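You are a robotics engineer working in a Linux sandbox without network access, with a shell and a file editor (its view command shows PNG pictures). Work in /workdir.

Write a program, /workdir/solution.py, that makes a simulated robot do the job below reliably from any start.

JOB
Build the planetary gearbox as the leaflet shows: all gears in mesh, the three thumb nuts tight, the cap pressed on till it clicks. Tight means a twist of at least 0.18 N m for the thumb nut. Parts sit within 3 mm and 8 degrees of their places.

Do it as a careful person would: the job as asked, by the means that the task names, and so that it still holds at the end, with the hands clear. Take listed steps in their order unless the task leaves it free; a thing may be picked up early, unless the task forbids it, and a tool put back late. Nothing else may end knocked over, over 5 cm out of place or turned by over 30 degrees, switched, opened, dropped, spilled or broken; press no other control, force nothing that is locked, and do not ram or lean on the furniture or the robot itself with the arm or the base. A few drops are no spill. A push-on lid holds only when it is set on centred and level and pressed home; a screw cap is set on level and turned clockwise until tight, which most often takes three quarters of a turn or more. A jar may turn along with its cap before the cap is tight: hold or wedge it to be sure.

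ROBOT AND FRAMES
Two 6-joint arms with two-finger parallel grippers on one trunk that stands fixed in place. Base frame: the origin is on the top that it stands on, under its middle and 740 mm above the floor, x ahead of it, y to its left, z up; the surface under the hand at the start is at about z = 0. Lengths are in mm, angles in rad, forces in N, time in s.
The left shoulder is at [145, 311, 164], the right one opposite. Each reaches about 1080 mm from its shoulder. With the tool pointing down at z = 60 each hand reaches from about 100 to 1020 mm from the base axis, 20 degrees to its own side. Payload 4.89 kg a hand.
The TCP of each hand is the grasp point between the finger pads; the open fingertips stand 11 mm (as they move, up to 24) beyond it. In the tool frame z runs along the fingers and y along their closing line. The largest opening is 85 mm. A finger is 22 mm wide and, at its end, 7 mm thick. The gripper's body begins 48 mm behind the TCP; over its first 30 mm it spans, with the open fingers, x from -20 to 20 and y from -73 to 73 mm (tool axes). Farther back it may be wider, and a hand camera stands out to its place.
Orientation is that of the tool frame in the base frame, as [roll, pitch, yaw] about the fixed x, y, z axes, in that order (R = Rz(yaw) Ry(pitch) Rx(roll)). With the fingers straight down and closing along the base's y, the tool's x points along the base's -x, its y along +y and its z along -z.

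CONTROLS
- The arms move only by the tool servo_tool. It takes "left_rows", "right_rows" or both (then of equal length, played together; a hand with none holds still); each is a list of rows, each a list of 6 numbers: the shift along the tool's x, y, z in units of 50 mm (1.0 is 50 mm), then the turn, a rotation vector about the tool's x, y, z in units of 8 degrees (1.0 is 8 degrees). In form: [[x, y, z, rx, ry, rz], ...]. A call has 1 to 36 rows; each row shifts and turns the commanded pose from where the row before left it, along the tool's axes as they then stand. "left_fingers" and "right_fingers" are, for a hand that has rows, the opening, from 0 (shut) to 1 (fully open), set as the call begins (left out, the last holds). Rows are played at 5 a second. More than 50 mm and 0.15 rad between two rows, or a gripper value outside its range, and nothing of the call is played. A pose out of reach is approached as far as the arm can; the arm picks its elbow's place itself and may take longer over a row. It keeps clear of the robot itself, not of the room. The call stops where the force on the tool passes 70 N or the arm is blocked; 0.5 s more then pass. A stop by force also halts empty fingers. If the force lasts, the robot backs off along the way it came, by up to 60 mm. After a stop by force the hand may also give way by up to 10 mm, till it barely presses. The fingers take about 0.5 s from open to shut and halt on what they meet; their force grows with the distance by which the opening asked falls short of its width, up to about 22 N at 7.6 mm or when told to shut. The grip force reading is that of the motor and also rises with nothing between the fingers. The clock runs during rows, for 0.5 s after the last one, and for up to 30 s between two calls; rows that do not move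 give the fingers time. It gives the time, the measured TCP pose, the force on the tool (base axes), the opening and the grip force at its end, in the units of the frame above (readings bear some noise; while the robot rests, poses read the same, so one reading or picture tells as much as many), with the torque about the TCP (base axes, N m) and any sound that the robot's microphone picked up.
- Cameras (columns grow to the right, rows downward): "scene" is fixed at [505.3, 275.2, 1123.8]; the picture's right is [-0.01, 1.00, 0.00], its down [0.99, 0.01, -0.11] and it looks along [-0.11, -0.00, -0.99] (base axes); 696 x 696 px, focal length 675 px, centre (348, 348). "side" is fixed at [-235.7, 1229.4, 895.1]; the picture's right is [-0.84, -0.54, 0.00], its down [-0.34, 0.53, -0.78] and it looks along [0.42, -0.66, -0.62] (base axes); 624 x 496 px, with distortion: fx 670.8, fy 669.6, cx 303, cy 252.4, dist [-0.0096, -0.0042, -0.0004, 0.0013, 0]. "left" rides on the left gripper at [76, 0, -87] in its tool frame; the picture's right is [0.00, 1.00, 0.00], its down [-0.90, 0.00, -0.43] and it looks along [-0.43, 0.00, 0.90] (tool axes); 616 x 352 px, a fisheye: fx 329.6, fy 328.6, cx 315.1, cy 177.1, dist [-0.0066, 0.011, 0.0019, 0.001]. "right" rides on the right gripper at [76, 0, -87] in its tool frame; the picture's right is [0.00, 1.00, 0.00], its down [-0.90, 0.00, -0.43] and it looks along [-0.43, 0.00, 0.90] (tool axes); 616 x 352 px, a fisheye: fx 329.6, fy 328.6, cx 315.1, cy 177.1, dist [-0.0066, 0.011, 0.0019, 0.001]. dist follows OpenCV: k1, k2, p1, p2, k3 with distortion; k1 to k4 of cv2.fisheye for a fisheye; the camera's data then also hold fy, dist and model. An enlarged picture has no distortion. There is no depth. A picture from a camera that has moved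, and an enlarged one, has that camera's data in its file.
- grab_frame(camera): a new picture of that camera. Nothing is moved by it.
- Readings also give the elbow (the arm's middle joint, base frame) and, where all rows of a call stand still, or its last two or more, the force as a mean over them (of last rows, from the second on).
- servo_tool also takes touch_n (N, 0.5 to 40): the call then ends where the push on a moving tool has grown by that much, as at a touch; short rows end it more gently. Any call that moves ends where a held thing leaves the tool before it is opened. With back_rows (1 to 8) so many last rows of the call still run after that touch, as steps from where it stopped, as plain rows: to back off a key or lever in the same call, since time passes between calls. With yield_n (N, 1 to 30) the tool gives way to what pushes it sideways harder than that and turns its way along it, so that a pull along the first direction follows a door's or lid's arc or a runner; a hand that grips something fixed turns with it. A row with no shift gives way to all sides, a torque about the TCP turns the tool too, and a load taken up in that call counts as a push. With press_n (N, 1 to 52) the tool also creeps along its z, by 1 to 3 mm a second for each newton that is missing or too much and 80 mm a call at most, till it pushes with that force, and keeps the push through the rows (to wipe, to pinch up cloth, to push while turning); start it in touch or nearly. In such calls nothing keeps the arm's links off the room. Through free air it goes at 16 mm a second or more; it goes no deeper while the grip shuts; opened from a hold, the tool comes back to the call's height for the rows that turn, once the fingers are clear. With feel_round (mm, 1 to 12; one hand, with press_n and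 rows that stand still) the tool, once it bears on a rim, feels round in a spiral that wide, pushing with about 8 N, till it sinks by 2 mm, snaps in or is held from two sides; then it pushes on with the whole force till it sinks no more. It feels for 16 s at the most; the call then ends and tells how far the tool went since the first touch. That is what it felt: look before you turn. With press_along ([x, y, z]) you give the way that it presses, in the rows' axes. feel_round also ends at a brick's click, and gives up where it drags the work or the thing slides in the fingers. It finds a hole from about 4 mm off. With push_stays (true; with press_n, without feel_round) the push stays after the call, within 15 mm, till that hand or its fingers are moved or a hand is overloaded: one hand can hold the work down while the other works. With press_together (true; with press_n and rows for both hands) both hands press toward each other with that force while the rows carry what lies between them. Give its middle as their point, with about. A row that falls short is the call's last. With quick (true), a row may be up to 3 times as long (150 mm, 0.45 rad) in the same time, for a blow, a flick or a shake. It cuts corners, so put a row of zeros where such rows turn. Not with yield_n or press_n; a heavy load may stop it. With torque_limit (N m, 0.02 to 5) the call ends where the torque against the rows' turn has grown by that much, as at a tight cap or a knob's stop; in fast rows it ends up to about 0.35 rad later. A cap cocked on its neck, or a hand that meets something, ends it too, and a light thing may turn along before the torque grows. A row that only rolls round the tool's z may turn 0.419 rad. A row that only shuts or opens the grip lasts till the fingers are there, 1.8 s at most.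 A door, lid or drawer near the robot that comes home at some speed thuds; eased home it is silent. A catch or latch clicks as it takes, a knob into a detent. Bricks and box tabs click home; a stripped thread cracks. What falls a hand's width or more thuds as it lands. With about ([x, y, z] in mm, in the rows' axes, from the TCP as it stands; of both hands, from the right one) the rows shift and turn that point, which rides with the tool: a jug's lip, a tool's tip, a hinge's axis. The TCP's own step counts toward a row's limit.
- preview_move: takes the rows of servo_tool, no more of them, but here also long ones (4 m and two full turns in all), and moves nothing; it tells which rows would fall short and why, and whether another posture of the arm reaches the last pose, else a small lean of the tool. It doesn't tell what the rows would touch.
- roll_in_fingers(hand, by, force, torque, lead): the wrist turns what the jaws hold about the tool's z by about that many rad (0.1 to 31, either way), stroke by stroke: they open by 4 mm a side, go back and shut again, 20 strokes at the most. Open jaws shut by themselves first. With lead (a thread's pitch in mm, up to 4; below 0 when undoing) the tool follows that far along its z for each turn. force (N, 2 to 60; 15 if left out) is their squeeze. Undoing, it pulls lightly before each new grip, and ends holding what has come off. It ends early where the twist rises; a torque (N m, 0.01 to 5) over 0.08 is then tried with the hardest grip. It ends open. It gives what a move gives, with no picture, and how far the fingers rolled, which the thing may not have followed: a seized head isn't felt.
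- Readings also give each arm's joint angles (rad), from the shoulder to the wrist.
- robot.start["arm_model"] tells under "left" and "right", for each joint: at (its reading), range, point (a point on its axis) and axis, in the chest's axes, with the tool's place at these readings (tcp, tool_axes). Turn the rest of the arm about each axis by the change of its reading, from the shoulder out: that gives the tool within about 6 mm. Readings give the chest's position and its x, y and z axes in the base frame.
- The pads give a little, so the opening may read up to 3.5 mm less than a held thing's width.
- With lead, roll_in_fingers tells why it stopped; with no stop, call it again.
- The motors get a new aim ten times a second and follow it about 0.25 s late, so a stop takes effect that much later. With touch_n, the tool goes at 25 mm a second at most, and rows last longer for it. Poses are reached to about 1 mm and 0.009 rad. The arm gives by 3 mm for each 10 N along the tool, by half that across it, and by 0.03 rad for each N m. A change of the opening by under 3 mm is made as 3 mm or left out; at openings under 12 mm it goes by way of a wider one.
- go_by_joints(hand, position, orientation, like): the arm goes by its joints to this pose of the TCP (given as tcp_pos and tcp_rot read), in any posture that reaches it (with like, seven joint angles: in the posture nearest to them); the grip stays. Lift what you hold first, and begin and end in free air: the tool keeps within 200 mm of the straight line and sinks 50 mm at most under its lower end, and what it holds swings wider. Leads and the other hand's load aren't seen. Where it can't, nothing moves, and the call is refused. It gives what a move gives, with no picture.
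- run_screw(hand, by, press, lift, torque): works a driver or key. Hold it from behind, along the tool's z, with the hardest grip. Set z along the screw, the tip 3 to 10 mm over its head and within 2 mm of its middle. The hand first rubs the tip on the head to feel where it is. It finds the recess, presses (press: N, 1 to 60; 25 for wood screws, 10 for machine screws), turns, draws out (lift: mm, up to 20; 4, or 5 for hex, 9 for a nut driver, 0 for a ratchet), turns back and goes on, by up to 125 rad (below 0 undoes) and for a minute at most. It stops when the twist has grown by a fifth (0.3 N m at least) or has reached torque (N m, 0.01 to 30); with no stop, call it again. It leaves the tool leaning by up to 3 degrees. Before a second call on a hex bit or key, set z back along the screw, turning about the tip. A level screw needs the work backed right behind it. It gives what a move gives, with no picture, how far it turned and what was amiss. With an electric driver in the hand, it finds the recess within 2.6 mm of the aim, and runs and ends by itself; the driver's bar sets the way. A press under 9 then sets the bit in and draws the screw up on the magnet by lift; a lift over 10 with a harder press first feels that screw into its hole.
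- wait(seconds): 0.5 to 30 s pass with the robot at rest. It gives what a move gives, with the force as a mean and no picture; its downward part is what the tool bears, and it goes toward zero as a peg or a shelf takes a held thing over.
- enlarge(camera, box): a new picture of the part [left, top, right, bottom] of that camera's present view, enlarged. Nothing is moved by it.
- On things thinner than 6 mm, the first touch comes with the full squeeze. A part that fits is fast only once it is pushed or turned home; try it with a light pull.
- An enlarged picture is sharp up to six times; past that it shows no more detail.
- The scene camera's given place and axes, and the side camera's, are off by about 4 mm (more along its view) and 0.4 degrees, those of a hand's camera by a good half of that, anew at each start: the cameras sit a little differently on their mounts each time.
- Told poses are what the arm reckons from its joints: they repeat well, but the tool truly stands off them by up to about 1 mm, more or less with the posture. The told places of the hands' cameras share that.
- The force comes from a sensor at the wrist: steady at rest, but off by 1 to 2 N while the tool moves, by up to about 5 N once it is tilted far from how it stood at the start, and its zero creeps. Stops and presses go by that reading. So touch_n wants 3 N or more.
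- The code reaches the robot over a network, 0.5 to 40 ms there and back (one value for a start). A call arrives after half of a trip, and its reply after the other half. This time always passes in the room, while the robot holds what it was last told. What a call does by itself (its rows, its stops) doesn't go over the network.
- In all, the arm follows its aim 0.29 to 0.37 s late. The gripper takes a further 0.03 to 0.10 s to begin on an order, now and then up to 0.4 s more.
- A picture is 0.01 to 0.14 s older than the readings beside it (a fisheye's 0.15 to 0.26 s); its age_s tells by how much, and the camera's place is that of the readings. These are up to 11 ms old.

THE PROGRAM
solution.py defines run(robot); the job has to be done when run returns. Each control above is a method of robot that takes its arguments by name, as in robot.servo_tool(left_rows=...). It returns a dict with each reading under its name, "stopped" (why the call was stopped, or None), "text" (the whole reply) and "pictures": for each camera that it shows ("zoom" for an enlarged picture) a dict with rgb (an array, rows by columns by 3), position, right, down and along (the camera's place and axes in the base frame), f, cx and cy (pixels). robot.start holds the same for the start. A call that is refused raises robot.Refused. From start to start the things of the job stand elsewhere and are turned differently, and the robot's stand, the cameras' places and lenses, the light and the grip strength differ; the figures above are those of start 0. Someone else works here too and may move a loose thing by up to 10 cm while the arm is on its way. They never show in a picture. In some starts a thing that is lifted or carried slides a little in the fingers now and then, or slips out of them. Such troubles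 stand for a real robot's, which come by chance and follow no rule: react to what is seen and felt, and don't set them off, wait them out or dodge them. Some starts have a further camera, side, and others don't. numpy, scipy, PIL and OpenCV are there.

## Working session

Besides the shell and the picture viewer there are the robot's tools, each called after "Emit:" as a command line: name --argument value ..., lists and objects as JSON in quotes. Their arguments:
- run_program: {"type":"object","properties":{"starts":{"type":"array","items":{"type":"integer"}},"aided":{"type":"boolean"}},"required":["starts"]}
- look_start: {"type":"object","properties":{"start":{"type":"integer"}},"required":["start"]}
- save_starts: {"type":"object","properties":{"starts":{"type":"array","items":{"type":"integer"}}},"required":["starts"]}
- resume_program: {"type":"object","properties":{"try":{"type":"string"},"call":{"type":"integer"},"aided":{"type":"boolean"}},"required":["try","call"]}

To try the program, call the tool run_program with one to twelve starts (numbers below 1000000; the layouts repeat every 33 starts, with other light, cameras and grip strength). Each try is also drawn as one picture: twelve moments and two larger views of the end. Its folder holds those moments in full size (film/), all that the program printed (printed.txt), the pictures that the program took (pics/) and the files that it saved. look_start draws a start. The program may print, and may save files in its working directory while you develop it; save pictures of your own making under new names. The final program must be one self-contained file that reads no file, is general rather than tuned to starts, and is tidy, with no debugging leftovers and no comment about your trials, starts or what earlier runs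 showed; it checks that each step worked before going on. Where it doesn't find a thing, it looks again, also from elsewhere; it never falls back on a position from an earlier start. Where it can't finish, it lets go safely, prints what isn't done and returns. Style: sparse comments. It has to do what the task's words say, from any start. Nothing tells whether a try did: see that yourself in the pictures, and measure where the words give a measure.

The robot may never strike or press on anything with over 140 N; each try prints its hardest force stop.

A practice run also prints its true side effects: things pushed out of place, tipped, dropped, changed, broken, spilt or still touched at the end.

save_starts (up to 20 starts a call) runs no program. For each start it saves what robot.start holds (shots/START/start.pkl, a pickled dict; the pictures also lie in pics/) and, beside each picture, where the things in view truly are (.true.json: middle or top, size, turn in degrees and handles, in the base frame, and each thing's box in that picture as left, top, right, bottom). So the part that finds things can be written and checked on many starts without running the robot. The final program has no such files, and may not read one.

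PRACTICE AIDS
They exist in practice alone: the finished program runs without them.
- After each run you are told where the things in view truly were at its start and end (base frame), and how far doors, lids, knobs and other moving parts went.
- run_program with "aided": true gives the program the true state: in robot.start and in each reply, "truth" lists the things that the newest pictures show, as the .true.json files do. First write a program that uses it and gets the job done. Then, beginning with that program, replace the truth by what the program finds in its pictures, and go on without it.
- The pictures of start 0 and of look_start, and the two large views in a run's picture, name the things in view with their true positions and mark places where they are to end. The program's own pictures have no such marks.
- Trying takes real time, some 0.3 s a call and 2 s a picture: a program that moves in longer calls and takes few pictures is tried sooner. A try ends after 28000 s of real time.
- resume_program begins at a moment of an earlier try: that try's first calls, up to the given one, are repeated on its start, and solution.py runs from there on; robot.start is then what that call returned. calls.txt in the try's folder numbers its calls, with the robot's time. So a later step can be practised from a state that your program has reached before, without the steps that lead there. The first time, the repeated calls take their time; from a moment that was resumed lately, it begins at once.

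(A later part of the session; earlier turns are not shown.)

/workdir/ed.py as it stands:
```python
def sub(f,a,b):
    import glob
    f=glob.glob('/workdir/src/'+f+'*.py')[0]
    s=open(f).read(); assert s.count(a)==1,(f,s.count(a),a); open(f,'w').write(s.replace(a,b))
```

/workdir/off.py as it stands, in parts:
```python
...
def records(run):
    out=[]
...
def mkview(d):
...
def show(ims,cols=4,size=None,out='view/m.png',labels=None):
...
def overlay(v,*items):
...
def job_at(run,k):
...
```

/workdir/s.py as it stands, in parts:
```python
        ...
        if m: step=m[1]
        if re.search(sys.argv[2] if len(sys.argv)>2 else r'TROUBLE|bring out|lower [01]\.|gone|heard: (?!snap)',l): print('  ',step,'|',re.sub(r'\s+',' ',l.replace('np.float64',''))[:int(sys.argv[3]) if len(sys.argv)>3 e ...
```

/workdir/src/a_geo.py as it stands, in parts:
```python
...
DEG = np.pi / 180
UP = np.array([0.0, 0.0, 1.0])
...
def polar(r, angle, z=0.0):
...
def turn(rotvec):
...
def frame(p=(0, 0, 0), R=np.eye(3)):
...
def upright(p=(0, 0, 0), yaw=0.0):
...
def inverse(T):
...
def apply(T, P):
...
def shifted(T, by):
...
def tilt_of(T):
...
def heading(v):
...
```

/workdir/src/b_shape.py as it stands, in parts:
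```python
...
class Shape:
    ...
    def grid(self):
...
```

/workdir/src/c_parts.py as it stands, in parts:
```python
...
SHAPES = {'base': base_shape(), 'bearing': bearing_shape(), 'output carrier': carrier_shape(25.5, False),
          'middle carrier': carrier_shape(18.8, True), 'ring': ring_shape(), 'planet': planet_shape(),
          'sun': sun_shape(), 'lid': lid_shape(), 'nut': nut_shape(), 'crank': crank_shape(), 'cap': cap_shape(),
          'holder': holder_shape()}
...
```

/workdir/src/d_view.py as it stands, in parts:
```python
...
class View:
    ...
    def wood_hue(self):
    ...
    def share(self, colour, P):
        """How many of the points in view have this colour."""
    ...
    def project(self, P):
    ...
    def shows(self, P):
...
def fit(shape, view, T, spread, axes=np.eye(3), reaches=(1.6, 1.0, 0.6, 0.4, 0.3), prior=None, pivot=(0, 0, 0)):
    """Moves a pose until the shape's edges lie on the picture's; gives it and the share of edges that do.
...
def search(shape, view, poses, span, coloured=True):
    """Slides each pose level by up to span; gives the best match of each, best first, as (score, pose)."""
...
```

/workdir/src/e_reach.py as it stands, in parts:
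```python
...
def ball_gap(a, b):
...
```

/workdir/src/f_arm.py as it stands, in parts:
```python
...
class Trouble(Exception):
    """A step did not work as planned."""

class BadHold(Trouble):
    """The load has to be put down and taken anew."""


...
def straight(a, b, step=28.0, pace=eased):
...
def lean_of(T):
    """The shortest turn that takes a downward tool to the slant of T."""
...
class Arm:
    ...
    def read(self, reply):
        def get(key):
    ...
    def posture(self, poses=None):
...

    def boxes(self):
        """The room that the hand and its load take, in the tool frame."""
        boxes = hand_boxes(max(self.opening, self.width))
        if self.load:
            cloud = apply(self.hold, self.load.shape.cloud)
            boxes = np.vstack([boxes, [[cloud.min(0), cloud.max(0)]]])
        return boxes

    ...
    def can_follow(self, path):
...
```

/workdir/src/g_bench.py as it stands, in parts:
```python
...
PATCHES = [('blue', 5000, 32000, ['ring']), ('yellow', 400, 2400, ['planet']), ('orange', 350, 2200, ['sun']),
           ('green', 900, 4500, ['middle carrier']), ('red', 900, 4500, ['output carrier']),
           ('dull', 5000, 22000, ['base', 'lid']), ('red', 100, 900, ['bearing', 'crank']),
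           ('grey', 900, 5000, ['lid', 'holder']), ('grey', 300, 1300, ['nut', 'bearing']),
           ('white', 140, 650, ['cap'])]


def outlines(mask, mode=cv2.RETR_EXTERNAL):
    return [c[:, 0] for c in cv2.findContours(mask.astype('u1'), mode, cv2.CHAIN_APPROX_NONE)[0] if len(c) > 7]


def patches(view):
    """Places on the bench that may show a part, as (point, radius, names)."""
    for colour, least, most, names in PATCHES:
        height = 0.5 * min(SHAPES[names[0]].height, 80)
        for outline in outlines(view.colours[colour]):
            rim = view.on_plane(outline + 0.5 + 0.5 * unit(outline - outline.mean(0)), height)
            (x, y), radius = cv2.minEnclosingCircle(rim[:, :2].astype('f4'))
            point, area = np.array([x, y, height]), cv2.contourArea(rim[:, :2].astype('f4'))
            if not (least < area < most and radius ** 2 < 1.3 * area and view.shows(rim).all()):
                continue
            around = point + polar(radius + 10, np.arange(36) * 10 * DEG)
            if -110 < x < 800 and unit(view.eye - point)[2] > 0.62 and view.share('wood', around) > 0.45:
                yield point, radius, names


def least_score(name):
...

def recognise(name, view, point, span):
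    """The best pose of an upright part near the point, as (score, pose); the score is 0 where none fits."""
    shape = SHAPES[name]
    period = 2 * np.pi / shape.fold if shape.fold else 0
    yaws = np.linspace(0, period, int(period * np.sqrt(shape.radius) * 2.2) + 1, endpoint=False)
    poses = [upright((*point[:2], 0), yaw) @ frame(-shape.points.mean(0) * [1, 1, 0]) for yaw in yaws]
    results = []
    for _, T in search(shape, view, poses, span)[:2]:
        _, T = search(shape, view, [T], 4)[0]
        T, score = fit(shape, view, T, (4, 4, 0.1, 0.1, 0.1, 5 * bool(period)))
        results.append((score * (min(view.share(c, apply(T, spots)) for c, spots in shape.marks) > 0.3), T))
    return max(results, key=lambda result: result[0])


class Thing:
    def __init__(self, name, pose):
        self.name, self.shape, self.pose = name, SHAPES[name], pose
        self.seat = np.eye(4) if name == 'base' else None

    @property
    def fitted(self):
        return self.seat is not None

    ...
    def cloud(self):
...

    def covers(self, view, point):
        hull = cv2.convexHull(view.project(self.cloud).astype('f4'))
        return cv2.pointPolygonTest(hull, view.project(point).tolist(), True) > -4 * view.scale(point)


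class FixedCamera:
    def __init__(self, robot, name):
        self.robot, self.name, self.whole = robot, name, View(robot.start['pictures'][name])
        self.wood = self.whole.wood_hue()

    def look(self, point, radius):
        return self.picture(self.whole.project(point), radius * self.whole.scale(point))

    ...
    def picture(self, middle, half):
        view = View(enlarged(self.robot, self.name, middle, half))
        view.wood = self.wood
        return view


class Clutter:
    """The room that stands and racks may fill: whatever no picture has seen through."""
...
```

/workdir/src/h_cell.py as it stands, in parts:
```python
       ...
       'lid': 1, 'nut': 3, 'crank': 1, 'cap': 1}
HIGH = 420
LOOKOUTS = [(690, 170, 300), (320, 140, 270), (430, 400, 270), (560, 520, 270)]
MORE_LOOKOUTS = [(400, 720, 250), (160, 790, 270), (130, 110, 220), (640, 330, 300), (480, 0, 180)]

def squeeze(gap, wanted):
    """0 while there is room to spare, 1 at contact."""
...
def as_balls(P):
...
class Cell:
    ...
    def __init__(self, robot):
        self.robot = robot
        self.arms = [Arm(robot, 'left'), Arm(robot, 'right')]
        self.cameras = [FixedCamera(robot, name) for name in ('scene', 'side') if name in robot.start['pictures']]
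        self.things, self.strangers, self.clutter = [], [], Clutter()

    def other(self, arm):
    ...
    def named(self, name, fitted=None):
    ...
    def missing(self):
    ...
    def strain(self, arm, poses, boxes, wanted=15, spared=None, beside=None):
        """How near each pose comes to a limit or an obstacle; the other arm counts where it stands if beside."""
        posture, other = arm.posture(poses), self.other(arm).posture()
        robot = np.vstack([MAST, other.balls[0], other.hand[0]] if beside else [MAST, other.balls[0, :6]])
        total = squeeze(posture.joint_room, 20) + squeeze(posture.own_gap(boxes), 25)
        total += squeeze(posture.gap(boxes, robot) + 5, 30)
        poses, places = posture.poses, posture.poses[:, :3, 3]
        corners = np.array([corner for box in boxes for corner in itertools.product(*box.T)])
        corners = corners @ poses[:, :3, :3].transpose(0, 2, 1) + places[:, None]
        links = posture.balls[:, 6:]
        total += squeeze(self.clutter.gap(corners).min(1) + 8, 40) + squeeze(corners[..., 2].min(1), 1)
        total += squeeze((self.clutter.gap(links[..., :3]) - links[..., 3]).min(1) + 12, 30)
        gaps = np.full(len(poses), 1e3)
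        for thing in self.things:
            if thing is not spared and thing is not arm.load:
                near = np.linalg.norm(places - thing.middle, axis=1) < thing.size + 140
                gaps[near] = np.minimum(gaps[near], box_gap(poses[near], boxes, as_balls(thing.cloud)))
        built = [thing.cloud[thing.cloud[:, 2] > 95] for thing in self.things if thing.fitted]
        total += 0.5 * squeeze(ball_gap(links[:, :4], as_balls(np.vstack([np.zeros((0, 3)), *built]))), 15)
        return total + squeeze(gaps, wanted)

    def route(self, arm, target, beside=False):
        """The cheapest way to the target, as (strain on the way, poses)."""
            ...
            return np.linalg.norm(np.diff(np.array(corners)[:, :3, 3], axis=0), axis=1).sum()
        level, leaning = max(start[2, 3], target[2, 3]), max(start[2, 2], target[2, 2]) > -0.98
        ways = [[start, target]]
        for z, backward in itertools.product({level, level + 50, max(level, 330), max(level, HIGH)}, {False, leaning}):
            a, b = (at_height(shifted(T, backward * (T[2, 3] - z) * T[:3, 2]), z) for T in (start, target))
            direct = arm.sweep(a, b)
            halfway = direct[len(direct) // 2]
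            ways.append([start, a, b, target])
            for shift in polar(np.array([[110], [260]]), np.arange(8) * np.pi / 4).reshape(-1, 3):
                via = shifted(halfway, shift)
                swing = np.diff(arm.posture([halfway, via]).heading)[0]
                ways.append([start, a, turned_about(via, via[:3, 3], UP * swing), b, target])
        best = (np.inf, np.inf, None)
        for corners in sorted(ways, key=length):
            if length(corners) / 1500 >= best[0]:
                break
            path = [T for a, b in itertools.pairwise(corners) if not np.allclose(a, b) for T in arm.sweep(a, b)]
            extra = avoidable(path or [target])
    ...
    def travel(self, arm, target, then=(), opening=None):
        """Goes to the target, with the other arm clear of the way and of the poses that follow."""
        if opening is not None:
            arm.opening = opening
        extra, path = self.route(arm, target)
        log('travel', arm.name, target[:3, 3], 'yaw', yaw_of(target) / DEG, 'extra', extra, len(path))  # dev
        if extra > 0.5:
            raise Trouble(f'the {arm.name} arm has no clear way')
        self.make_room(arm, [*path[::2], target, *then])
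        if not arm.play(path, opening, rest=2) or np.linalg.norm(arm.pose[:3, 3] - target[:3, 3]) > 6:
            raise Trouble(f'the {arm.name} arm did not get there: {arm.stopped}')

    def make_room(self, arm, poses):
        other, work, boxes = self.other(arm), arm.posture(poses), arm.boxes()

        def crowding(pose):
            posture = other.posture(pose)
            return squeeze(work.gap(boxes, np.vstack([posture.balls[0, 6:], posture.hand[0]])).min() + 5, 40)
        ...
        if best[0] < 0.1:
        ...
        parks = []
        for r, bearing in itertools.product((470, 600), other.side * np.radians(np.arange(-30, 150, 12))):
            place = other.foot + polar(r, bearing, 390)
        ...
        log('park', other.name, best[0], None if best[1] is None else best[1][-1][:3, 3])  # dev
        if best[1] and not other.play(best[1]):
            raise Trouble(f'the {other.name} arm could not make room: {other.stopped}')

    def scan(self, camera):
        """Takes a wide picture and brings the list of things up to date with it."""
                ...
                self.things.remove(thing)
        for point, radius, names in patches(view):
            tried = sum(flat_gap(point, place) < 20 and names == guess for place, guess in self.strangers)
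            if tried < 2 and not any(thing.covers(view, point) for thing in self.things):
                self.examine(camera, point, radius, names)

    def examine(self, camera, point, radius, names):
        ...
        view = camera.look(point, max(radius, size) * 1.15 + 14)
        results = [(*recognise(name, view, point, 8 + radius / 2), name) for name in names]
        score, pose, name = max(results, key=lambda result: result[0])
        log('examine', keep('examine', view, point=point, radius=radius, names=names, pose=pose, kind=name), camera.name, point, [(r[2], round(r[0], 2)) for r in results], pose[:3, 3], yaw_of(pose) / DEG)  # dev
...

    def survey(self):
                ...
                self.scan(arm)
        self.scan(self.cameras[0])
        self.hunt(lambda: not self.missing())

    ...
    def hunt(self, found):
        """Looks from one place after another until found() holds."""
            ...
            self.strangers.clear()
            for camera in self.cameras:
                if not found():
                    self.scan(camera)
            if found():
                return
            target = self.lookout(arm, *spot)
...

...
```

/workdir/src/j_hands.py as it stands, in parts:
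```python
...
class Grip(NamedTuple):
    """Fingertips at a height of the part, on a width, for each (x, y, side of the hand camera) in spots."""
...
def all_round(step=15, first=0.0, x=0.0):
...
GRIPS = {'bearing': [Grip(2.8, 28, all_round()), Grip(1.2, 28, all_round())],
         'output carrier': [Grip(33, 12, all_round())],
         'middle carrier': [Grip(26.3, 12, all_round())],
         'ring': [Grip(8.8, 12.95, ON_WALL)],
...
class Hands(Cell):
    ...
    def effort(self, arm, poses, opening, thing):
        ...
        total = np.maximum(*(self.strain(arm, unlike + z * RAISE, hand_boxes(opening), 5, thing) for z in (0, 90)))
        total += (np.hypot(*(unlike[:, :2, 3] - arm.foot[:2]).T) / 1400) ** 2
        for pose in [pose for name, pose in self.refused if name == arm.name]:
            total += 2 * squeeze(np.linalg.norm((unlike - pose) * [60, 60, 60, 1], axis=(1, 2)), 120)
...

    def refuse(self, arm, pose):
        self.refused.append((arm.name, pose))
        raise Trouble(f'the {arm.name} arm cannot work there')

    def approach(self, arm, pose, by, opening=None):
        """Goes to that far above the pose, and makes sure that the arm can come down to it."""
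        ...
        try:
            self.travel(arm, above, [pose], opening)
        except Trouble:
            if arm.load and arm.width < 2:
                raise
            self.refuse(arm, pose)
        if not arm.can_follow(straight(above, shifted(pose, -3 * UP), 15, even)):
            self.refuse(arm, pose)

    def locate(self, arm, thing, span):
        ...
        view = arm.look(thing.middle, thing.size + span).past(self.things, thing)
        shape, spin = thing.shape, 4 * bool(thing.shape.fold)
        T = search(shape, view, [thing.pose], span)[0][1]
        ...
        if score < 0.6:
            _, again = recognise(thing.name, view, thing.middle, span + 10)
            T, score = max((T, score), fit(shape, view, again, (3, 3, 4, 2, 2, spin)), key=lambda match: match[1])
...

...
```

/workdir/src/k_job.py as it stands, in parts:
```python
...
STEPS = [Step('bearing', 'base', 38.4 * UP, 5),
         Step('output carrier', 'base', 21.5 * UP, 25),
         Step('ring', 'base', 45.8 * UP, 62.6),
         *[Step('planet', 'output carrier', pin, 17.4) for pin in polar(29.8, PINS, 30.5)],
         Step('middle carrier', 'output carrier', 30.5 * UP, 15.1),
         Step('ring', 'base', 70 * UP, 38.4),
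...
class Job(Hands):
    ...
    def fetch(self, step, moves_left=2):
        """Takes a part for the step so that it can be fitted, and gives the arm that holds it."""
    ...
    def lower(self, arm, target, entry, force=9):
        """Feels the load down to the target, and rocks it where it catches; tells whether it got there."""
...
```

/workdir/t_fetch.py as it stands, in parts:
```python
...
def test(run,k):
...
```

```bash
cd /workdir && for s in 6 24 28 22; do echo "# $s"; grep "examine.*output carrier" runs/017_start$s/log.txt | sed 's/np.float64//g; s/  */ /g' | cut -c1-130 | head -6; done; echo; awk '/=== STEP 0/,/=== STEP 1 /' runs/017_start25/log.txt | sed 's/np.float64//g; s/  */ /g' | cut -c1-400 | grep -A5 'put down' | head -8
```

```text
# 6
 127 examine 28 right [ 401.37 -307.85 23.35] [('output carrier', 0.8)] [ 397.26 -303.17 0.07] 56.01
 353 examine 67 side [ 41.89 670.48 23.35] [('output carrier', 0.13)] [ 63.66 698.38 -0. ] 41.41
 399 examine 84 side [ 40.22 673.86 23.35] [('output carrier', 0.14)] [ 22.32 696.7 -0. ] 87.04
 409 examine 86 right [ 535.9 -1050.21 23.35] [('output carrier', 0.2)] [ 519.5 -1018.89 -0. ] 90.99
 424 examine 93 side [ 40.22 673.86 23.35] [('output carrier', 0.14)] [ 22.25 696.66 -0. ] 87.03
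 435 examine 99 side [ 40.22 673.86 23.35] [('output carrier', 0.14)] [ 22.23 696.62 -0. ] 87.26
# 24
 22 examine 5 left [ 354.74 -104.62 23.35] [('output carrier', 0.83)] [364.81 -98.48 -0.01] 62.06
 359 examine 62 right [337.67 -56.71 23.35] [('output carrier', 0.12)] [338.14 -52.9 0. ] 74.46
 386 examine 72 side [323.03 -47.62 23.35] [('output carrier', 0.16)] [326.3 -62.75 0. ] 36.88
 422 examine 86 side [323.03 -47.62 23.35] [('output carrier', 0.17)] [317.39 -71.91 0. ] 57.86
 435 examine 89 scene [335.67 -68.27 23.35] [('output carrier', 0.13)] [332.55 -63.88 -0. ] 61.89
 457 examine 97 scene [335.66 -68.18 23.35] [('output carrier', 0.13)] [332.54 -63.75 -0. ] 61.81
# 28
 140 examine 31 right [ 376.55 -289.99 23.35] [('output carrier', 0.82)] [ 373.78 -283.52 0.08] 24.32
 431 examine 78 scene [ 305.22 -294.15 23.35] [('output carrier', 0.2)] [ 300.99 -292.15 -0. ] 115.65
 466 examine 85 scene [ 305.22 -294.15 23.35] [('output carrier', 0.2)] [ 301.01 -292.12 -0. ] 115.58
 514 examine 100 scene [ 305.5 -280.02 23.35] [('output carrier', 0.15)] [ 307.86 -289.96 -0. ] 7.95
 535 examine 104 left [ 300.4 -285.61 23.35] [('output carrier', 0.19)] [ 299.65 -296.59 -0. ] 0.29
 552 examine 110 scene [ 305.5 -280.03 23.35] [('output carrier', 0.15)] [ 310.59 -286.22 0. ] 45.87
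# 22
 82 examine 19 left [ 325.08 -176.07 23.35] [('output carrier', 0.32)] [ 336.08 -178.61 0. ] 74.44
 115 examine 26 right [ 331.69 -184.24 23.35] [('output carrier', 0.08)] [ 323.91 -183.62 0.01] 65.95
 177 examine 46 scene [ 328.31 -209.97 23.35] [('output carrier', 0.09)] [ 329.59 -194.17 -0. ] 49.53
 204 examine 58 scene [ 328.31 -209.97 23.35] [('output carrier', 0.1)] [ 329.47 -194.11 -0. ] 49.73
 214 examine 62 side [ 333.3 -187.98 23.35] [('output carrier', 0.07)] [ 322.07 -183.84 -0. ] 82.84
 249 examine 74 scene [ 328.31 -209.97 23.35] [('output carrier', 0.1)] [ 329.56 -194.08 -0. ] 49.61

 302 put down bearing 0.48 [468.65 35.88 25.97]
 303 travel left [468.65 35.88 100.97] yaw -60.17 extra 0.11 55
 315 play left 36 {} [457.6 48.9 102.2] err [-0.72 -0.01 1.23] F [0.2 0.2 0.5] w 27.6 
 323 play left 21 {} [467.3 35.4 102.2] err [-1.35 -0.48 1.23] F [ 0.1 -0.3 0.5] w 27.6 
 326 play left 13 {'touch_n': 6} [467.9 35.6 64. ] err [-0.75 -0.28 26.03] F [0.1 0. 0.2] w 27.6 stopped in row 11 (left hand): the arm was blocked (forearm on something outside); the commanded pose is now the measured one the left forearm leant on something, up to 65 N | hardest press of base, trunk or arm so far: 62 N | stops so far: 1 | stopped in row 11 (left hand): the arm was blocked (forear
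 328 play left 26 {'touch_n': 4} [467.8 35.4 63.8] err [-0.85 -0.48 38.63] F [0.1 0.3 0.3] w 27.6 stopped in row 4 (left hand): the arm was blocked (forearm on something outside); the commanded pose is now the measured one the left forearm leant on something, up to 76 N | hardest press of base, trunk or arm so far: 74 N | stops so far: 2 | stopped in row 4 (left hand): the arm was blocked (forearm
```

```bash
cd /workdir && f() { awk "/=== STEP $2 /,/=== STEP $(($2+1)) /" runs/017_start$1/log.txt | sed 's/np.float64//g; s/  */ /g' ; }; f 21 1 | grep -v 'play\|travel' | cut -c1-170; echo; f 4 17 | grep -v 'play' | cut -c1-150 | head -30; echo;  f 4 18 | grep -v 'play' | cut -c1-150 | head -16; echo; f 8 17 | grep -v play | cut -c1-150 | head -20
```

```text
 412 === STEP 1 output carrier call 129
 412 fetch output carrier left [476.82 52.68 0.04] cost 0.16 unavoidable 0.05 [(0.16), (0.4)]
 426 examine 72 left [367.73 -40.66 6. ] [('cap', 0.92)] [367.08 -40.28 -0.04] -0.0
 429 locate 73 output carrier 0.82 0.82 moved [ 3.77 -1.89 0.23] free z 0.26 tilt 0.1 [480.59 50.79 0.27] 107.04
 434 locate 74 output carrier 0.8 0.8 moved [-0.25 0.1 -0.03] free z 0.23 tilt 0.12 [480.34 50.89 0.24] 107.06
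 444 hold 75 output carrier 0.76 0.76 [-0.16 -0.04 0.04 -0.27 -0.47 -0.16] [-0.17 -0.04 0.07 -0.33 -0.47 -0.19]
 458 hold 76 output carrier 0.77 0.77 [ 0.06 0. -0.07 0.03 -0.02 0.05] [ 0.07 -0. -0.09 0.05 -0.03 0.05]
 461 gearbox 77 0.87 [323.41 224.92 0.19] 168.83 moved [-0.15 -0.08 0.02]
 471 lower 0 left [ 0.83 -0.27 3.28]
 482 lower 0.8 left [ 0.83 -0.17 3.28]
 495 lower 1.2 left [0.13 0.03 3.28]
 507 lower 1.8 left [0.33 0.23 3.18]
 507 TROUBLE the output carrier did not go in
 516 hold 78 output carrier 0.32 0.63 [-0.24 -0.43 1.47 0.74 0.74 0.78] [-0.92 0.23 4.36 0.28 -2.25 2.26]
 520 gearbox 79 0.87 [323.13 225.01 0.13] 168.85 moved [-0.28 0.09 -0.06]
 526 lower 0 left [ 0.81 0.47 24.77]
 537 lower 0.8 left [0.21 0.47 0.97]
 542 gearbox 80 0.86 [323.13 225.05 0.06] 168.93 moved [ 0. 0.04 -0.08]
 542 inspect 81 output carrier 0.84 [ 0.09 -0.08 -0.32] [ 0.19 0.07 -1.2 ]
 542 === STEP 2 ring call 166

 2877 === STEP 17 crank call 576
 2877 fetch crank left [ 171.17 -349.78 0.01] cost 0.93 unavoidable 0.12 [(0.93), (64.84)]
 2878 travel left [ 171.21 -349.78 98.75] yaw 70.29 extra 0.0 34
 2879 park right 1.39 [-184.04 -968.13 390. ]
 2915 TROUBLE the left arm cannot work there
 2919 fetch crank left [ 171.17 -349.78 0.01] cost 2.23 unavoidable 0.12 [(2.23), (64.84)]
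 2919 bring out crank right 0.43 [ -0. -48. 0.]
 2924 travel right [ 175.32 -338.32 90.88] yaw 70.36 extra 6.46 67
 2924 TROUBLE the right arm cannot work there
 2924 fetch crank left [ 171.17 -349.78 0.01] cost 2.23 unavoidable 0.12 [(2.23), (64.84)]
 2924 bring out crank right 0.43 [ 0. -48. 0.]
 2928 travel right [ 175.32 -338.32 90.88] yaw -109.64 extra 6.78 82
 2928 TROUBLE the right arm cannot work there
 2929 fetch crank left [ 171.17 -349.78 0.01] cost 2.23 unavoidable 0.12 [(2.23), (65.19)]
 2929 bring out crank left 0.54 [ 0. -32. 0.]
 2929 travel left [ 173.79 -342.59 95.13] yaw -109.67 extra 0.0 41
 2929 park right 0.23 None
 2956 locate 196 crank 0.88 0.88 moved [ 2.14 -1.52 0.01] free z -0.01 tilt 0.52 [ 173.31 -351.3 0.02] -109.38
 2960 locate 197 crank 0.87 0.86 moved [-0.24 -0.1 0.27] free z 0.35 tilt 0.45 [ 173.07 -351.4 0.29] -109.36
 2970 hold 198 crank 0.85 0.85 [ 0.51 0. 0.15 -0.19 0.14 -1.03] [ 0.49 -0. 0.18 -0.26 0.13 -1.03]
 2970 put down crank 0.44 [ 174.86 -191.88 29.8 ]
 2970 travel left [ 174.86 -191.88 104.8 ] yaw -91.34 extra 0.0 6
 2983 fetch crank left [ 173.71 -199.36 0.14] cost 0.2 unavoidable 0.12 [(0.2), (0.87)]
 2984 travel left [ 173.71 -199.24 98.75] yaw -90.27 extra 0.0 6
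 2990 locate 200 crank 0.85 0.85 moved [ 0.06 0.15 -0.22] free z -0.09 tilt 0.16 [ 173.78 -199.21 -0.08] -89.92
 2995 locate 201 crank 0.86 0.86 moved [ 0.12 -0.08 0.24] free z 0.33 tilt 0.17 [ 173.9 -199.29 0.16] -89.97
 3005 hold 202 crank 0.81 0.81 [-0.13 0.04 0.21 -0.02 0.04 -0.52] [-0.19 0.04 0.28 -0.03 0. -0.51]
 3005 travel left [310.96 17.09 198.97] yaw -107.04 extra 0.0 10
 3013 hold 203 crank 0.8 0.8 [ 0.07 0.03 -0.11 -0.01 0.05 -0.04] [ 0.09 0.03 -0.14 -0. 0.06 -0.04]
 3015 gearbox 204 0.86 [311.16 15.8 0.49] -94.18 moved [-0.18 -0.53 0.4 ]

 3065 === STEP 18 cap call 619
 3065 fetch cap right [146.53 -25.14 -0.02] cost 0.1 unavoidable 0.12 [(0.1), (0.1)]
 3067 travel right [146.51 -25.15 98.88] yaw -0.0 extra 5.92 97
 3067 TROUBLE the right arm cannot work there
 3071 fetch cap right [146.53 -25.14 -0.02] cost 0.1 unavoidable 0.12 [(0.1), (0.1)]
 3073 travel right [146.51 -25.15 98.88] yaw 90.0 extra 5.99 65
 3073 TROUBLE the right arm cannot work there
 3073 fetch cap right [146.53 -25.14 -0.02] cost 0.1 unavoidable 0.12 [(0.1), (0.1)]
 3075 travel right [146.51 -25.15 98.88] yaw -165.0 extra 5.86 74
 3075 TROUBLE the right arm cannot work there
 3075 fetch cap left [146.53 -25.14 -0.02] cost 0.1 unavoidable 0.12 [(0.1), (0.14)]
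 3075 travel left [146.51 -25.15 98.88] yaw -0.0 extra 0.0 52
 3097 locate 208 cap 0.9 0.9 moved [-6.13 -2.09 -0.26] free z -0.54 tilt 0.58 [140.4 -27.24 -0.27] -0.0
 3105 locate 209 cap 0.85 0.85 moved [-0.22 -0.05 0.05] free z -0.46 tilt 0.62 [140.18 -27.29 -0.22] 0.0
 3117 hold 210 cap 0.65 0.65 [-0.15 0.02 0.25 -0.07 -0.67 0. ] [-0.24 0.02 0.38 -0.15 -0.79 0. ]
 3117 travel left [310.62 16.54 199.13] yaw -64.28 extra 0.0 63

 2387 === STEP 17 crank call 583
 2387 fetch crank left [ 85.26 -287. 0.04] cost 1.33 unavoidable 0.08 [(1.33), (42.07)]
 2388 bring out crank left 0.32 [-15.45 -4.14 0. ]
 2388 travel left [ 115. -306. 97.91] yaw 66.63 extra 0.0 42
 2389 park right 0.07 [ -37.72 -879.73 390. ]
 2430 locate 200 crank 0.89 0.89 moved [ 1.73 -0.12 0.52] free z 0.71 tilt 0.47 [ 86.99 -287.12 0.56] -38.48
 2436 locate 201 crank 0.87 0.87 moved [-0.27 0.11 -0. ] free z 0.61 tilt 0.55 [ 86.72 -287.01 0.55] -38.55
 2450 hold 202 crank 0.74 0.74 [-0.09 -0.22 0.01 0.59 -0.55 0.34] [-0.35 -0.27 0.38 1.11 -0.56 0.73]
 2450 put down crank 0.61 [ 396.67 -364.87 37.79]
 2451 travel left [ 396.67 -364.87 112.79] yaw -164.63 extra 0.0 26
 2480 fetch crank right [ 399.66 -399.56 0.94] cost 0.06 unavoidable 0.08 [(0.69), (0.06)]
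 2480 travel right [ 399.71 -399.61 98.75] yaw 90.0 extra 0.0 24
 2480 park left 0.0 [507. 565.24 390. ]
 2503 gone crank [ 399.66 -399.56 0.94]
 2503 TROUBLE the crank has been moved
 2512 examine 205 scene [ 328.12 -462.48 4. ] [('bearing', 0.0), ('crank', 0.86)] [ 350.03 -490.97 0.03] 105.61
 2514 examine 206 scene [ 273.42 -392.88 6. ] [('cap', 0.78)] [ 273.8 -393.36 0.01] -0.0
 2514 fetch crank right [ 350.03 -490.97 0.03] cost 0.05 unavoidable 0.08 [(14.97), (0.05)]
 2515 travel right [ 350.08 -490.89 98.75] yaw 105.61 extra 0.0 5
 2522 examine 208 right [ 353.28 -446.48 4. ] [('bearing', 0.26), ('crank', 0.83)] [ 360.22 -477.83 0.04] 104.22
```

```bash
cd /workdir
cat > t.py <<'E'
from off import *
from scipy.spatial import ConvexHull
for n,s in SHAPES.items():
    if n in('base','holder'): continue
    th=(s.top-s.under).clip(0); x,y=s.grid()
    c=np.array([np.average(v,weights=th) for v in (x+0*y,y+0*x,np.where(th>0,(s.top+s.under)/2,0))])
    E=ConvexHull(s.points).equations; h=-(E[:,:3]@c+E[:,3]); p=c+h[:,None]*E[:,:3]
    ok=(p@E[:,:3].T+E[:,3]).max(1)<1e-4
    out={}
    for e,hh in zip(E[ok],h[ok]):
        t=np.degrees(np.arccos(-e[2])); a=np.degrees(heading(e))%(360/s.fold) if s.fold and 1<t<179 else 0
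        out[round(t),round(a)]=round(hh,1)
    print(n,c,{k:float(v) for k,v in sorted(out.items())})
R={}
ims=[];lab=[]
for run,ns in (('017_start24',(62,72,89)),('017_start28',(78,104)),('017_start22',(19,26))):
    R={d['n']:d for d in records(run)}
    for n in ns: ims.append(mkview(R[n]).rgb); lab.append(f'{run} {n}')
R=[d for d in records('017_start6') if d['name'].startswith('wide')]
print([(d['n'],d['name']) for d in R][:16])
ims.append(mkview(R[11]).rgb); lab.append(R[11]['n'])
show(ims,4,400,labels=lab)
E
python3 t.py
```

```text
bearing [0.   0.   4.05] {(0, 0): 3.8, (90, 0): 14.0, (180, 0): 3.9}
output carrier [ 0.   -0.01 27.84] {(0, 0): 27.8, (38, 30): 25.5, (56, 90): 20.4, (90, 90): 23.0, (105, 90): 22.9, (180, 0): 18.9}
middle carrier [ 0.   -0.01 17.46] {(0, 0): 17.5, (52, 75): 22.1, (52, 105): 22.2, (68, 90): 20.9, (180, 0): 22.5}
ring [ 0.    0.01 11.65] {(0, 0): 11.7, (90, 9): 55.0, (90, 12): 55.0, (90, 15): 55.0, (90, 18): 55.0, (90, 22): 55.0, (90, 25): 55.0, (90, 28): 55.0, (90, 32): 55.0, (90, 35): 55.0, (90, 38): 55.0, (90, 42): 55.0, (90, 45): 55.0, (90, 48): 55.0, (90, 51): 55.0, (90, 90): 68.3, (180, 0): 11.9}
planet [ 0.   -0.    6.47] {(0, 0): 6.5, (89, 0): 16.4, (89, 30): 16.4, (90, 15): 16.1, (136, 15): 13.6, (138, 0): 13.6, (138, 6): 13.6, (138, 24): 13.6, (138, 30): 13.6, (180, 0): 11.5}
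sun [ 0.   -0.   14.98] {(0, 0): 15.0, (105, 15): 14.1, (105, 45): 14.1, (180, 0): 41.0}
lid [0.   0.   3.36] {(0, 0): 3.4, (90, 10): 55.0, (90, 12): 55.0, (90, 15): 55.0, (90, 18): 55.0, (90, 20): 55.0, (90, 23): 55.0, (90, 26): 55.0, (90, 29): 55.0, (90, 31): 55.0, (90, 34): 55.0, (90, 37): 55.0, (90, 40): 55.0, (90, 42): 55.0, (90, 45): 55.0, (90, 48): 55.0, (90, 50): 55.0, (180, 0): 11.6}
nut [ 0.01  0.01 10.38] {(0, 0): 10.4, (51, 0): 12.1, (51, 5): 12.1, (51, 40): 12.1, (51, 45): 12.1, (55, 22): 11.9, (55, 23): 11.9, (90, 0): 12.9, (90, 22): 12.2, (90, 23): 12.2, (90, 45): 12.9, (180, 0): 6.6}
crank [19.07  0.03  9.66] {(0, 0): 9.7, (90, 4): 23.9, (90, 356): 23.9, (91, 84): 9.1, (91, 276): 9.1, (150, 141): 15.1, (150, 219): 15.1, (152, 150): 15.1, (152, 210): 15.1, (153, 159): 15.1, (153, 201): 15.1, (154, 170): 15.0, (154, 176): 15.0, (154, 184): 15.0, (154, 190): 15.0}
cap [-0.    0.    5.81] {(0, 0): 5.8, (90, 0): 9.0, (180, 0): 6.2}
[(1, 'wide left'), (9, 'wide left'), (13, 'wide left'), (14, 'wide left'), (18, 'wide right'), (25, 'wide right'), (31, 'wide right'), (32, 'wide right'), (33, 'wide scene'), (49, 'wide right'), (59, 'wide right'), (60, 'wide scene'), (63, 'wide side'), (68, 'wide left'), (77, 'wide scene'), (80, 'wide side')]
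```

View /workdir/view/m.png

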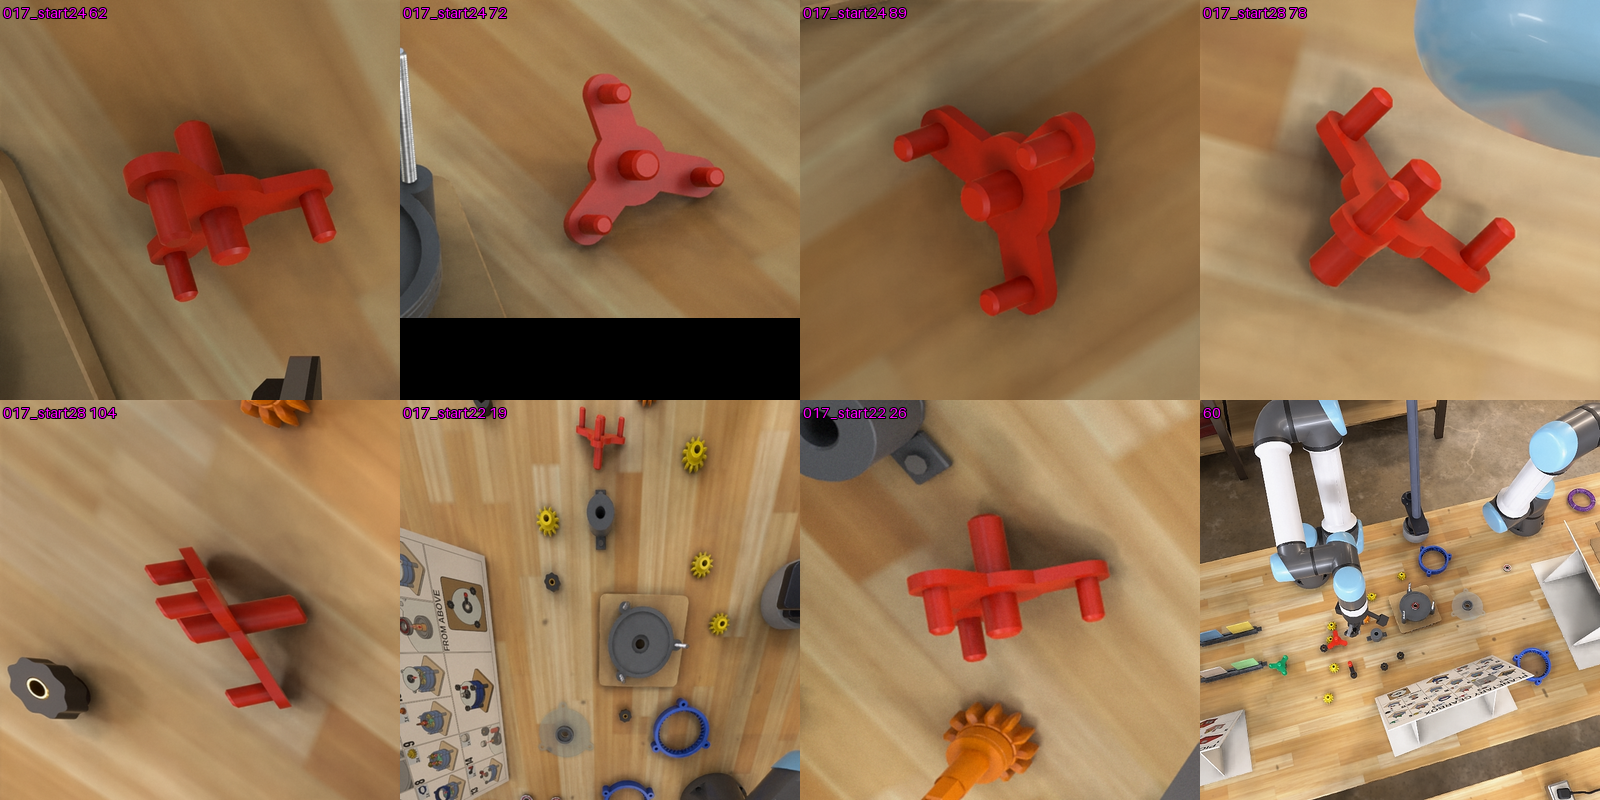

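```bash
cd /workdir && cat > t.py <<'E'
from ed import sub
s=open('src/g_bench.py').read()
a=s.index('def recognise'); b=s.index('class Thing')
open('src/g_bench.py','w').write(s[:a]+'''def resting_poses(shape, point, tilt, side):
    """A part on the bench at the point, tipped toward one of its sides, in every heading."""
    tipped = frame(R=turn(polar(tilt * DEG, (side + 90) * DEG)))
    P = apply(tipped, shape.points)
    tipped = shifted(tipped, -np.r_[P.mean(0)[:2], P[:, 2].min() * bool(tilt)])
    period = 2 * np.pi / (1 if tilt % 180 else shape.fold or np.inf)
    yaws = np.linspace(0, period, int(period * np.sqrt(shape.radius) * 2.2) + 1, endpoint=False)
    return [upright((*point[:2], 0), yaw) @ tipped for yaw in yaws]


def coloured(shape, view, T):
    return min(view.share(colour, apply(T, spots)) for colour, spots in shape.marks) > 0.3


def recognise(name, view, point, span, may_lie=False):
    """The best pose of a part on the bench near the point, as (score, pose); the score is 0 where none fits."""
    shape, results = SHAPES[name], []
    for tilt, side in [(0, 0), *LYING.get(name, []) * may_lie]:
        for _, T in search(shape, view, resting_poses(shape, point, tilt, side), span)[:2]:
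            _, T = search(shape, view, [T], 4)[0]
            T, score = fit(shape, view, T, (4, 4, 0.1, 3, 3, 5) if tilt else (4, 4, 0.1, 0, 0, 5 * bool(shape.fold)))
            results.append((score * coloured(shape, view, T) - 0.07 * bool(tilt), T))
    return max(results, key=lambda result: result[0])


'''+s[b:])
sub('g_','''           ('white', 140, 650, ['cap'])]
''','''           ('white', 140, 650, ['cap'])]
# how a fallen part comes to rest: its tilt, and the side toward which it has tipped, in degrees
LYING = {'output carrier': [(56, 90), (105, 90)], 'middle carrier': [(68, 90), (52, 75), (52, 105)],
         'planet': [(90, 15), (137, 15), (180, 0)], 'sun': [(105, 15), (105, 45)], 'bearing': [(90, 0)],
         'nut': [(55, 22.5), (90, 22.5), (180, 0)], 'crank': [(91, 84), (91, 276)], 'cap': [(90, 0), (180, 0)]}
''')
sub('g_','''    def covers(self, view, point):
        hull =''','''    def explains(self, view, point, colour):
        if colour not in ('dull', 'grey', 'white', *dict(self.shape.marks)):
            return False
        hull =''')
sub('g_','"""Places on the bench that may show a part, as (point, radius, names)."""','"""Places on the bench that may show a part, as (point, radius, colour, names)."""')
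sub('g_','yield point, radius, names','yield point, radius, colour, names')
sub('g_',"('red', 900, 4500, ['output carrier'])","('red', 700, 4500, ['output carrier'])")
sub('g_','radius ** 2 < 1.3 * area',"radius ** 2 < (1.3 + (colour == 'red')) * area")
sub('g_','''            if not (least < area < most and radius ** 2 < (1.3 + (colour == 'red')) * area and view.shows(rim).all()):
''','''            compact = radius ** 2 < (2.3 if 'carrier' in names[0] else 1.3) * area
            if not (least < area < most and compact and view.shows(rim).all()):
''')
sub('h_','for point, radius, names in patches(view):','for point, radius, colour, names in patches(view):')
sub('h_','thing.covers(view, point)','thing.explains(view, point, colour)')
sub('h_','''        results = [(*recognise(name, view, point, 8 + radius / 2), name) for name in names]
''','''        results = [(*recognise(name, view, point, 8 + radius / 2, self.surveyed and name in self.missing()), name)
                   for name in names]
''')
sub('h_','self.things, self.strangers, self.clutter = [], [], Clutter()','self.things, self.strangers, self.clutter, self.surveyed = [], [], Clutter(), False')
sub('h_','''        self.scan(self.cameras[0])
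        self.hunt(''','''        for camera in self.cameras:
            camera.align(self.named('base') + self.named('ring') + self.named('middle carrier') + self.named('sun'))
        self.scan(self.cameras[0])
        self.surveyed = True
        self.hunt(''')
sub('g_','''        self.wood = self.whole.wood_hue()
''','''        self.wood, self.offset = self.whole.wood_hue(), np.zeros(3)

    def align(self, things):
        """Corrects the camera's place by a thing that a hand camera has found."""
        for thing in things:
            score, pose = recognise(thing.name, self.look(thing.middle, thing.size + 55), thing.middle, 45)
            if score > least_score(thing.name):
                self.offset = thing.place - pose[:3, 3]
                return
''')
sub('g_','self.whole.project(point), radius','self.whole.project(point - self.offset), radius')
sub('g_','        view.wood = self.wood\n','        view.wood, view.eye = self.wood, view.eye + self.offset\n')
# links against the gearbox and the loose parts
sub('h_','''        built = [thing.cloud[thing.cloud[:, 2] > 95] for thing in self.things if thing.fitted]
        total += 0.5 * squeeze(ball_gap(links[:, :4], as_balls(np.vstack([np.zeros((0, 3)), *built]))), 15)
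''','''        tall = [thing.cloud[thing.cloud[:, 2] > 85] for thing in self.things if thing is not arm.load]
        tall = as_balls(np.vstack([np.zeros((0, 3)), *tall])[::2])
        total += squeeze(ball_gap(links[:, :4], tall) + 4, 15) + squeeze(ball_gap(posture.lower[:, :11], tall), 25)
        total += squeeze((links[..., 2] - links[..., 3]).min(1) - 30, 30)
''')
sub('h_','''            for shift in polar(np.array([[110], [260]]), np.arange(8) * np.pi / 4).reshape(-1, 3):
''','''            wide = arm.foot + polar(560, (heading(a[:3, 3] - arm.foot) + heading(b[:3, 3] - arm.foot)) / 2, z)
            for shift in [wide - halfway[:3, 3], *DETOURS]:
''')
sub('h_','''HIGH = 420
''','''HIGH = 420
DETOURS = polar(np.array([[110], [260]]), np.arange(8) * np.pi / 4).reshape(-1, 3)
''')
sub('h_',"raise Trouble(f'the {arm.name} arm has no clear way')","raise NoWay(f'the {arm.name} arm has no clear way')")
sub('h_','''        if best[1] and not other.play''','''        if best[0] > 0.7:
            raise NoWay(f'the {other.name} arm cannot make room')
        if best[1] and not other.play''')
sub('h_','np.arange(-30, 150, 12)','np.arange(-30, 120, 12)')
sub('f_','''class BadHold(Trouble):''','''class NoWay(Trouble):
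    """A move was given up before it began."""


class BadHold(Trouble):''')
sub('j_','''    def refuse(self, arm, pose):
        self.refused.append((arm.name, pose))
        raise Trouble(f'the {arm.name} arm cannot work there')

''','')
sub('j_','''            self.travel(arm, above, [pose], opening)
        except Trouble:
            if arm.load and arm.width < 2:
                raise
            self.refuse(arm, pose)
        if not arm.can_follow(straight(above, shifted(pose, -3 * UP), 15, even)):
            self.refuse(arm, pose)
''','''            self.travel(arm, above, [pose], opening)
            if not arm.can_follow(straight(above, shifted(pose, -3 * UP), 15, even)):
                raise NoWay(f'the {arm.name} arm cannot work there')
        except Trouble:
            if not arm.lost_load():
                self.refused.append((arm.name, pose))
            raise
''')
sub('f_','''    def boxes(self):''','''    def lost_load(self):
        return self.load is not None and self.width < 2

    def boxes(self):''')
sub('j_','''/ 1400) ** 2
''','''/ 1400) ** 2 + (4 * unlike[:, 2, 1]) ** 2
''')
sub('j_',"""[Grip(33, 12, all_round())]""","""[Grip(33, 12, all_round(60, 30))]""")
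sub('j_',"""[Grip(26.3, 12, all_round())]""","""[Grip(26.3, 12, all_round(60, 30))]""")
sub('j_','shape, spin = thing.shape, 4 * bool(thing.shape.fold)','shape, spin = thing.shape, 4 * bool(thing.shape.fold or tilt_of(thing.pose) > 0.3)')
sub('j_','recognise(thing.name, view, thing.middle, span + 10)','recognise(thing.name, view, thing.middle, span + 10, may_lie=True)')
E
python3 t.py; cat > t.py <<'E'
from off import *
ims=[];lab=[]
for run,ns in (('017_start24',(62,72,89)),('017_start28',(78,104)),('017_start22',(19,26,46))):
    R={d['n']:d for d in records(run)}
    for n in ns:
        v=mkview(R[n]); t=time.time(); s,T=recognise('output carrier',v,R[n]['point'],8+R[n]['radius']/2,True)
        print(run,n,round(s,2),T[:3,3],tilt_of(T)/DEG,round(time.time()-t,1), apply(T,SHAPES['output carrier'].points)[:,2].min())
        ims.append(overlay(v,('output carrier',T))); lab.append(f'{run} {n}')
        if n in (62,78,26):
            j=job_at(run,1); j.things=[t for t in j.things if t.name!='output carrier']+[Thing('output carrier',T)]
            def pick(arm,thing,grip,tool):
                T=thing.pose@tool; arm.opening=grip.width+13
                e,p=j.route(arm,shifted(T,60*UP)); print('   pick route',round(e,2),len(p),lean_of(T)/DEG,T[:3,0])
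                arm.load,arm.hold,arm.gripped,arm.width,arm.opening=thing,inverse(tool),grip.width,grip.width,0; arm.goal=arm.pose=shifted(T,75*UP); thing.pose=arm.pose@arm.hold
            def approach(arm,pose,by,opening=None):
                e,p=j.route(arm,shifted(pose,by*UP)); print('   route',round(e,2),len(p)); arm.goal=arm.pose=pose
            j.pick=pick; j.approach=approach
            for a in j.arms:
                def play(path,opening=None,rest=0,a=a,**k): a.goal=a.pose=path[-1]; return True
                a.play=play
            j.fetch(STEPS[1])
show(ims,4,400,labels=lab)
E
python3 t.py | sed 's/np.float64//g'
```

```text
017_start24 62 0.65 [336.7  -28.35   4.74] 55.18831061342223 1.8 -0.11522976196613666
    0 fetch output carrier left [336.7  -28.35   4.74] cost 0.2 unavoidable 0.08 [(0.2), (0.27)]
   pick route 0.0 25 [55.08 -3.43  0.  ] [0.03 0.57 0.82]
017_start24 72 0.81 [332.59 -32.38   4.86] 55.12155231507338 1.9 0.014071883759095627
017_start24 89 0.71 [335.73 -39.38   4.88] 54.759732210101085 2.0 0.05455864862256288
017_start28 78 0.65 [ 282.32 -279.47    4.88] 55.00944390332077 2.0 0.040166584747709067
    6 fetch output carrier right [ 282.32 -279.47    4.88] cost 0.81 unavoidable 0.09 [(21.48), (0.81)]
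   pick route 0.0 21 [29.47 46.45 -0.  ] [-0.48  0.31  0.82]
017_start28 104 0.69 [ 281.87 -276.36    4.88] 54.9362368057274 1.7 0.04675041764589061
017_start22 19 0.42 [ 329.93 -151.75    4.89] 55.48870824164833 2.0 0.022934238092938486
017_start22 26 0.6 [ 329.48 -157.97    4.91] 54.92704289725104 1.7 0.07145346081366455
   12 fetch output carrier left [ 329.48 -157.97    4.91] cost 4.12 unavoidable 0.08 [(4.12), (11.94)]
   12 bring out output carrier right 0.3 [32. -0.  0.]
   pick route 0.0 33 [22.59 -3.92  0.  ] [0.16 0.91 0.39]
   13 put down output carrier 0.49 [ 350.   -207.68   59.03]
   route 0.0 38
   13 fetch output carrier right [ 350.  -200.    -0.8] cost 0.13 unavoidable 0.08 [(0.24), (0.13)]
   pick route 0.0 48 [-0.  0.  0.] [0.87 0.5  0.  ]
017_start22 46 0.67 [ 336.26 -181.4     4.91] 54.16746470347555 1.6 0.10958871051820118
```

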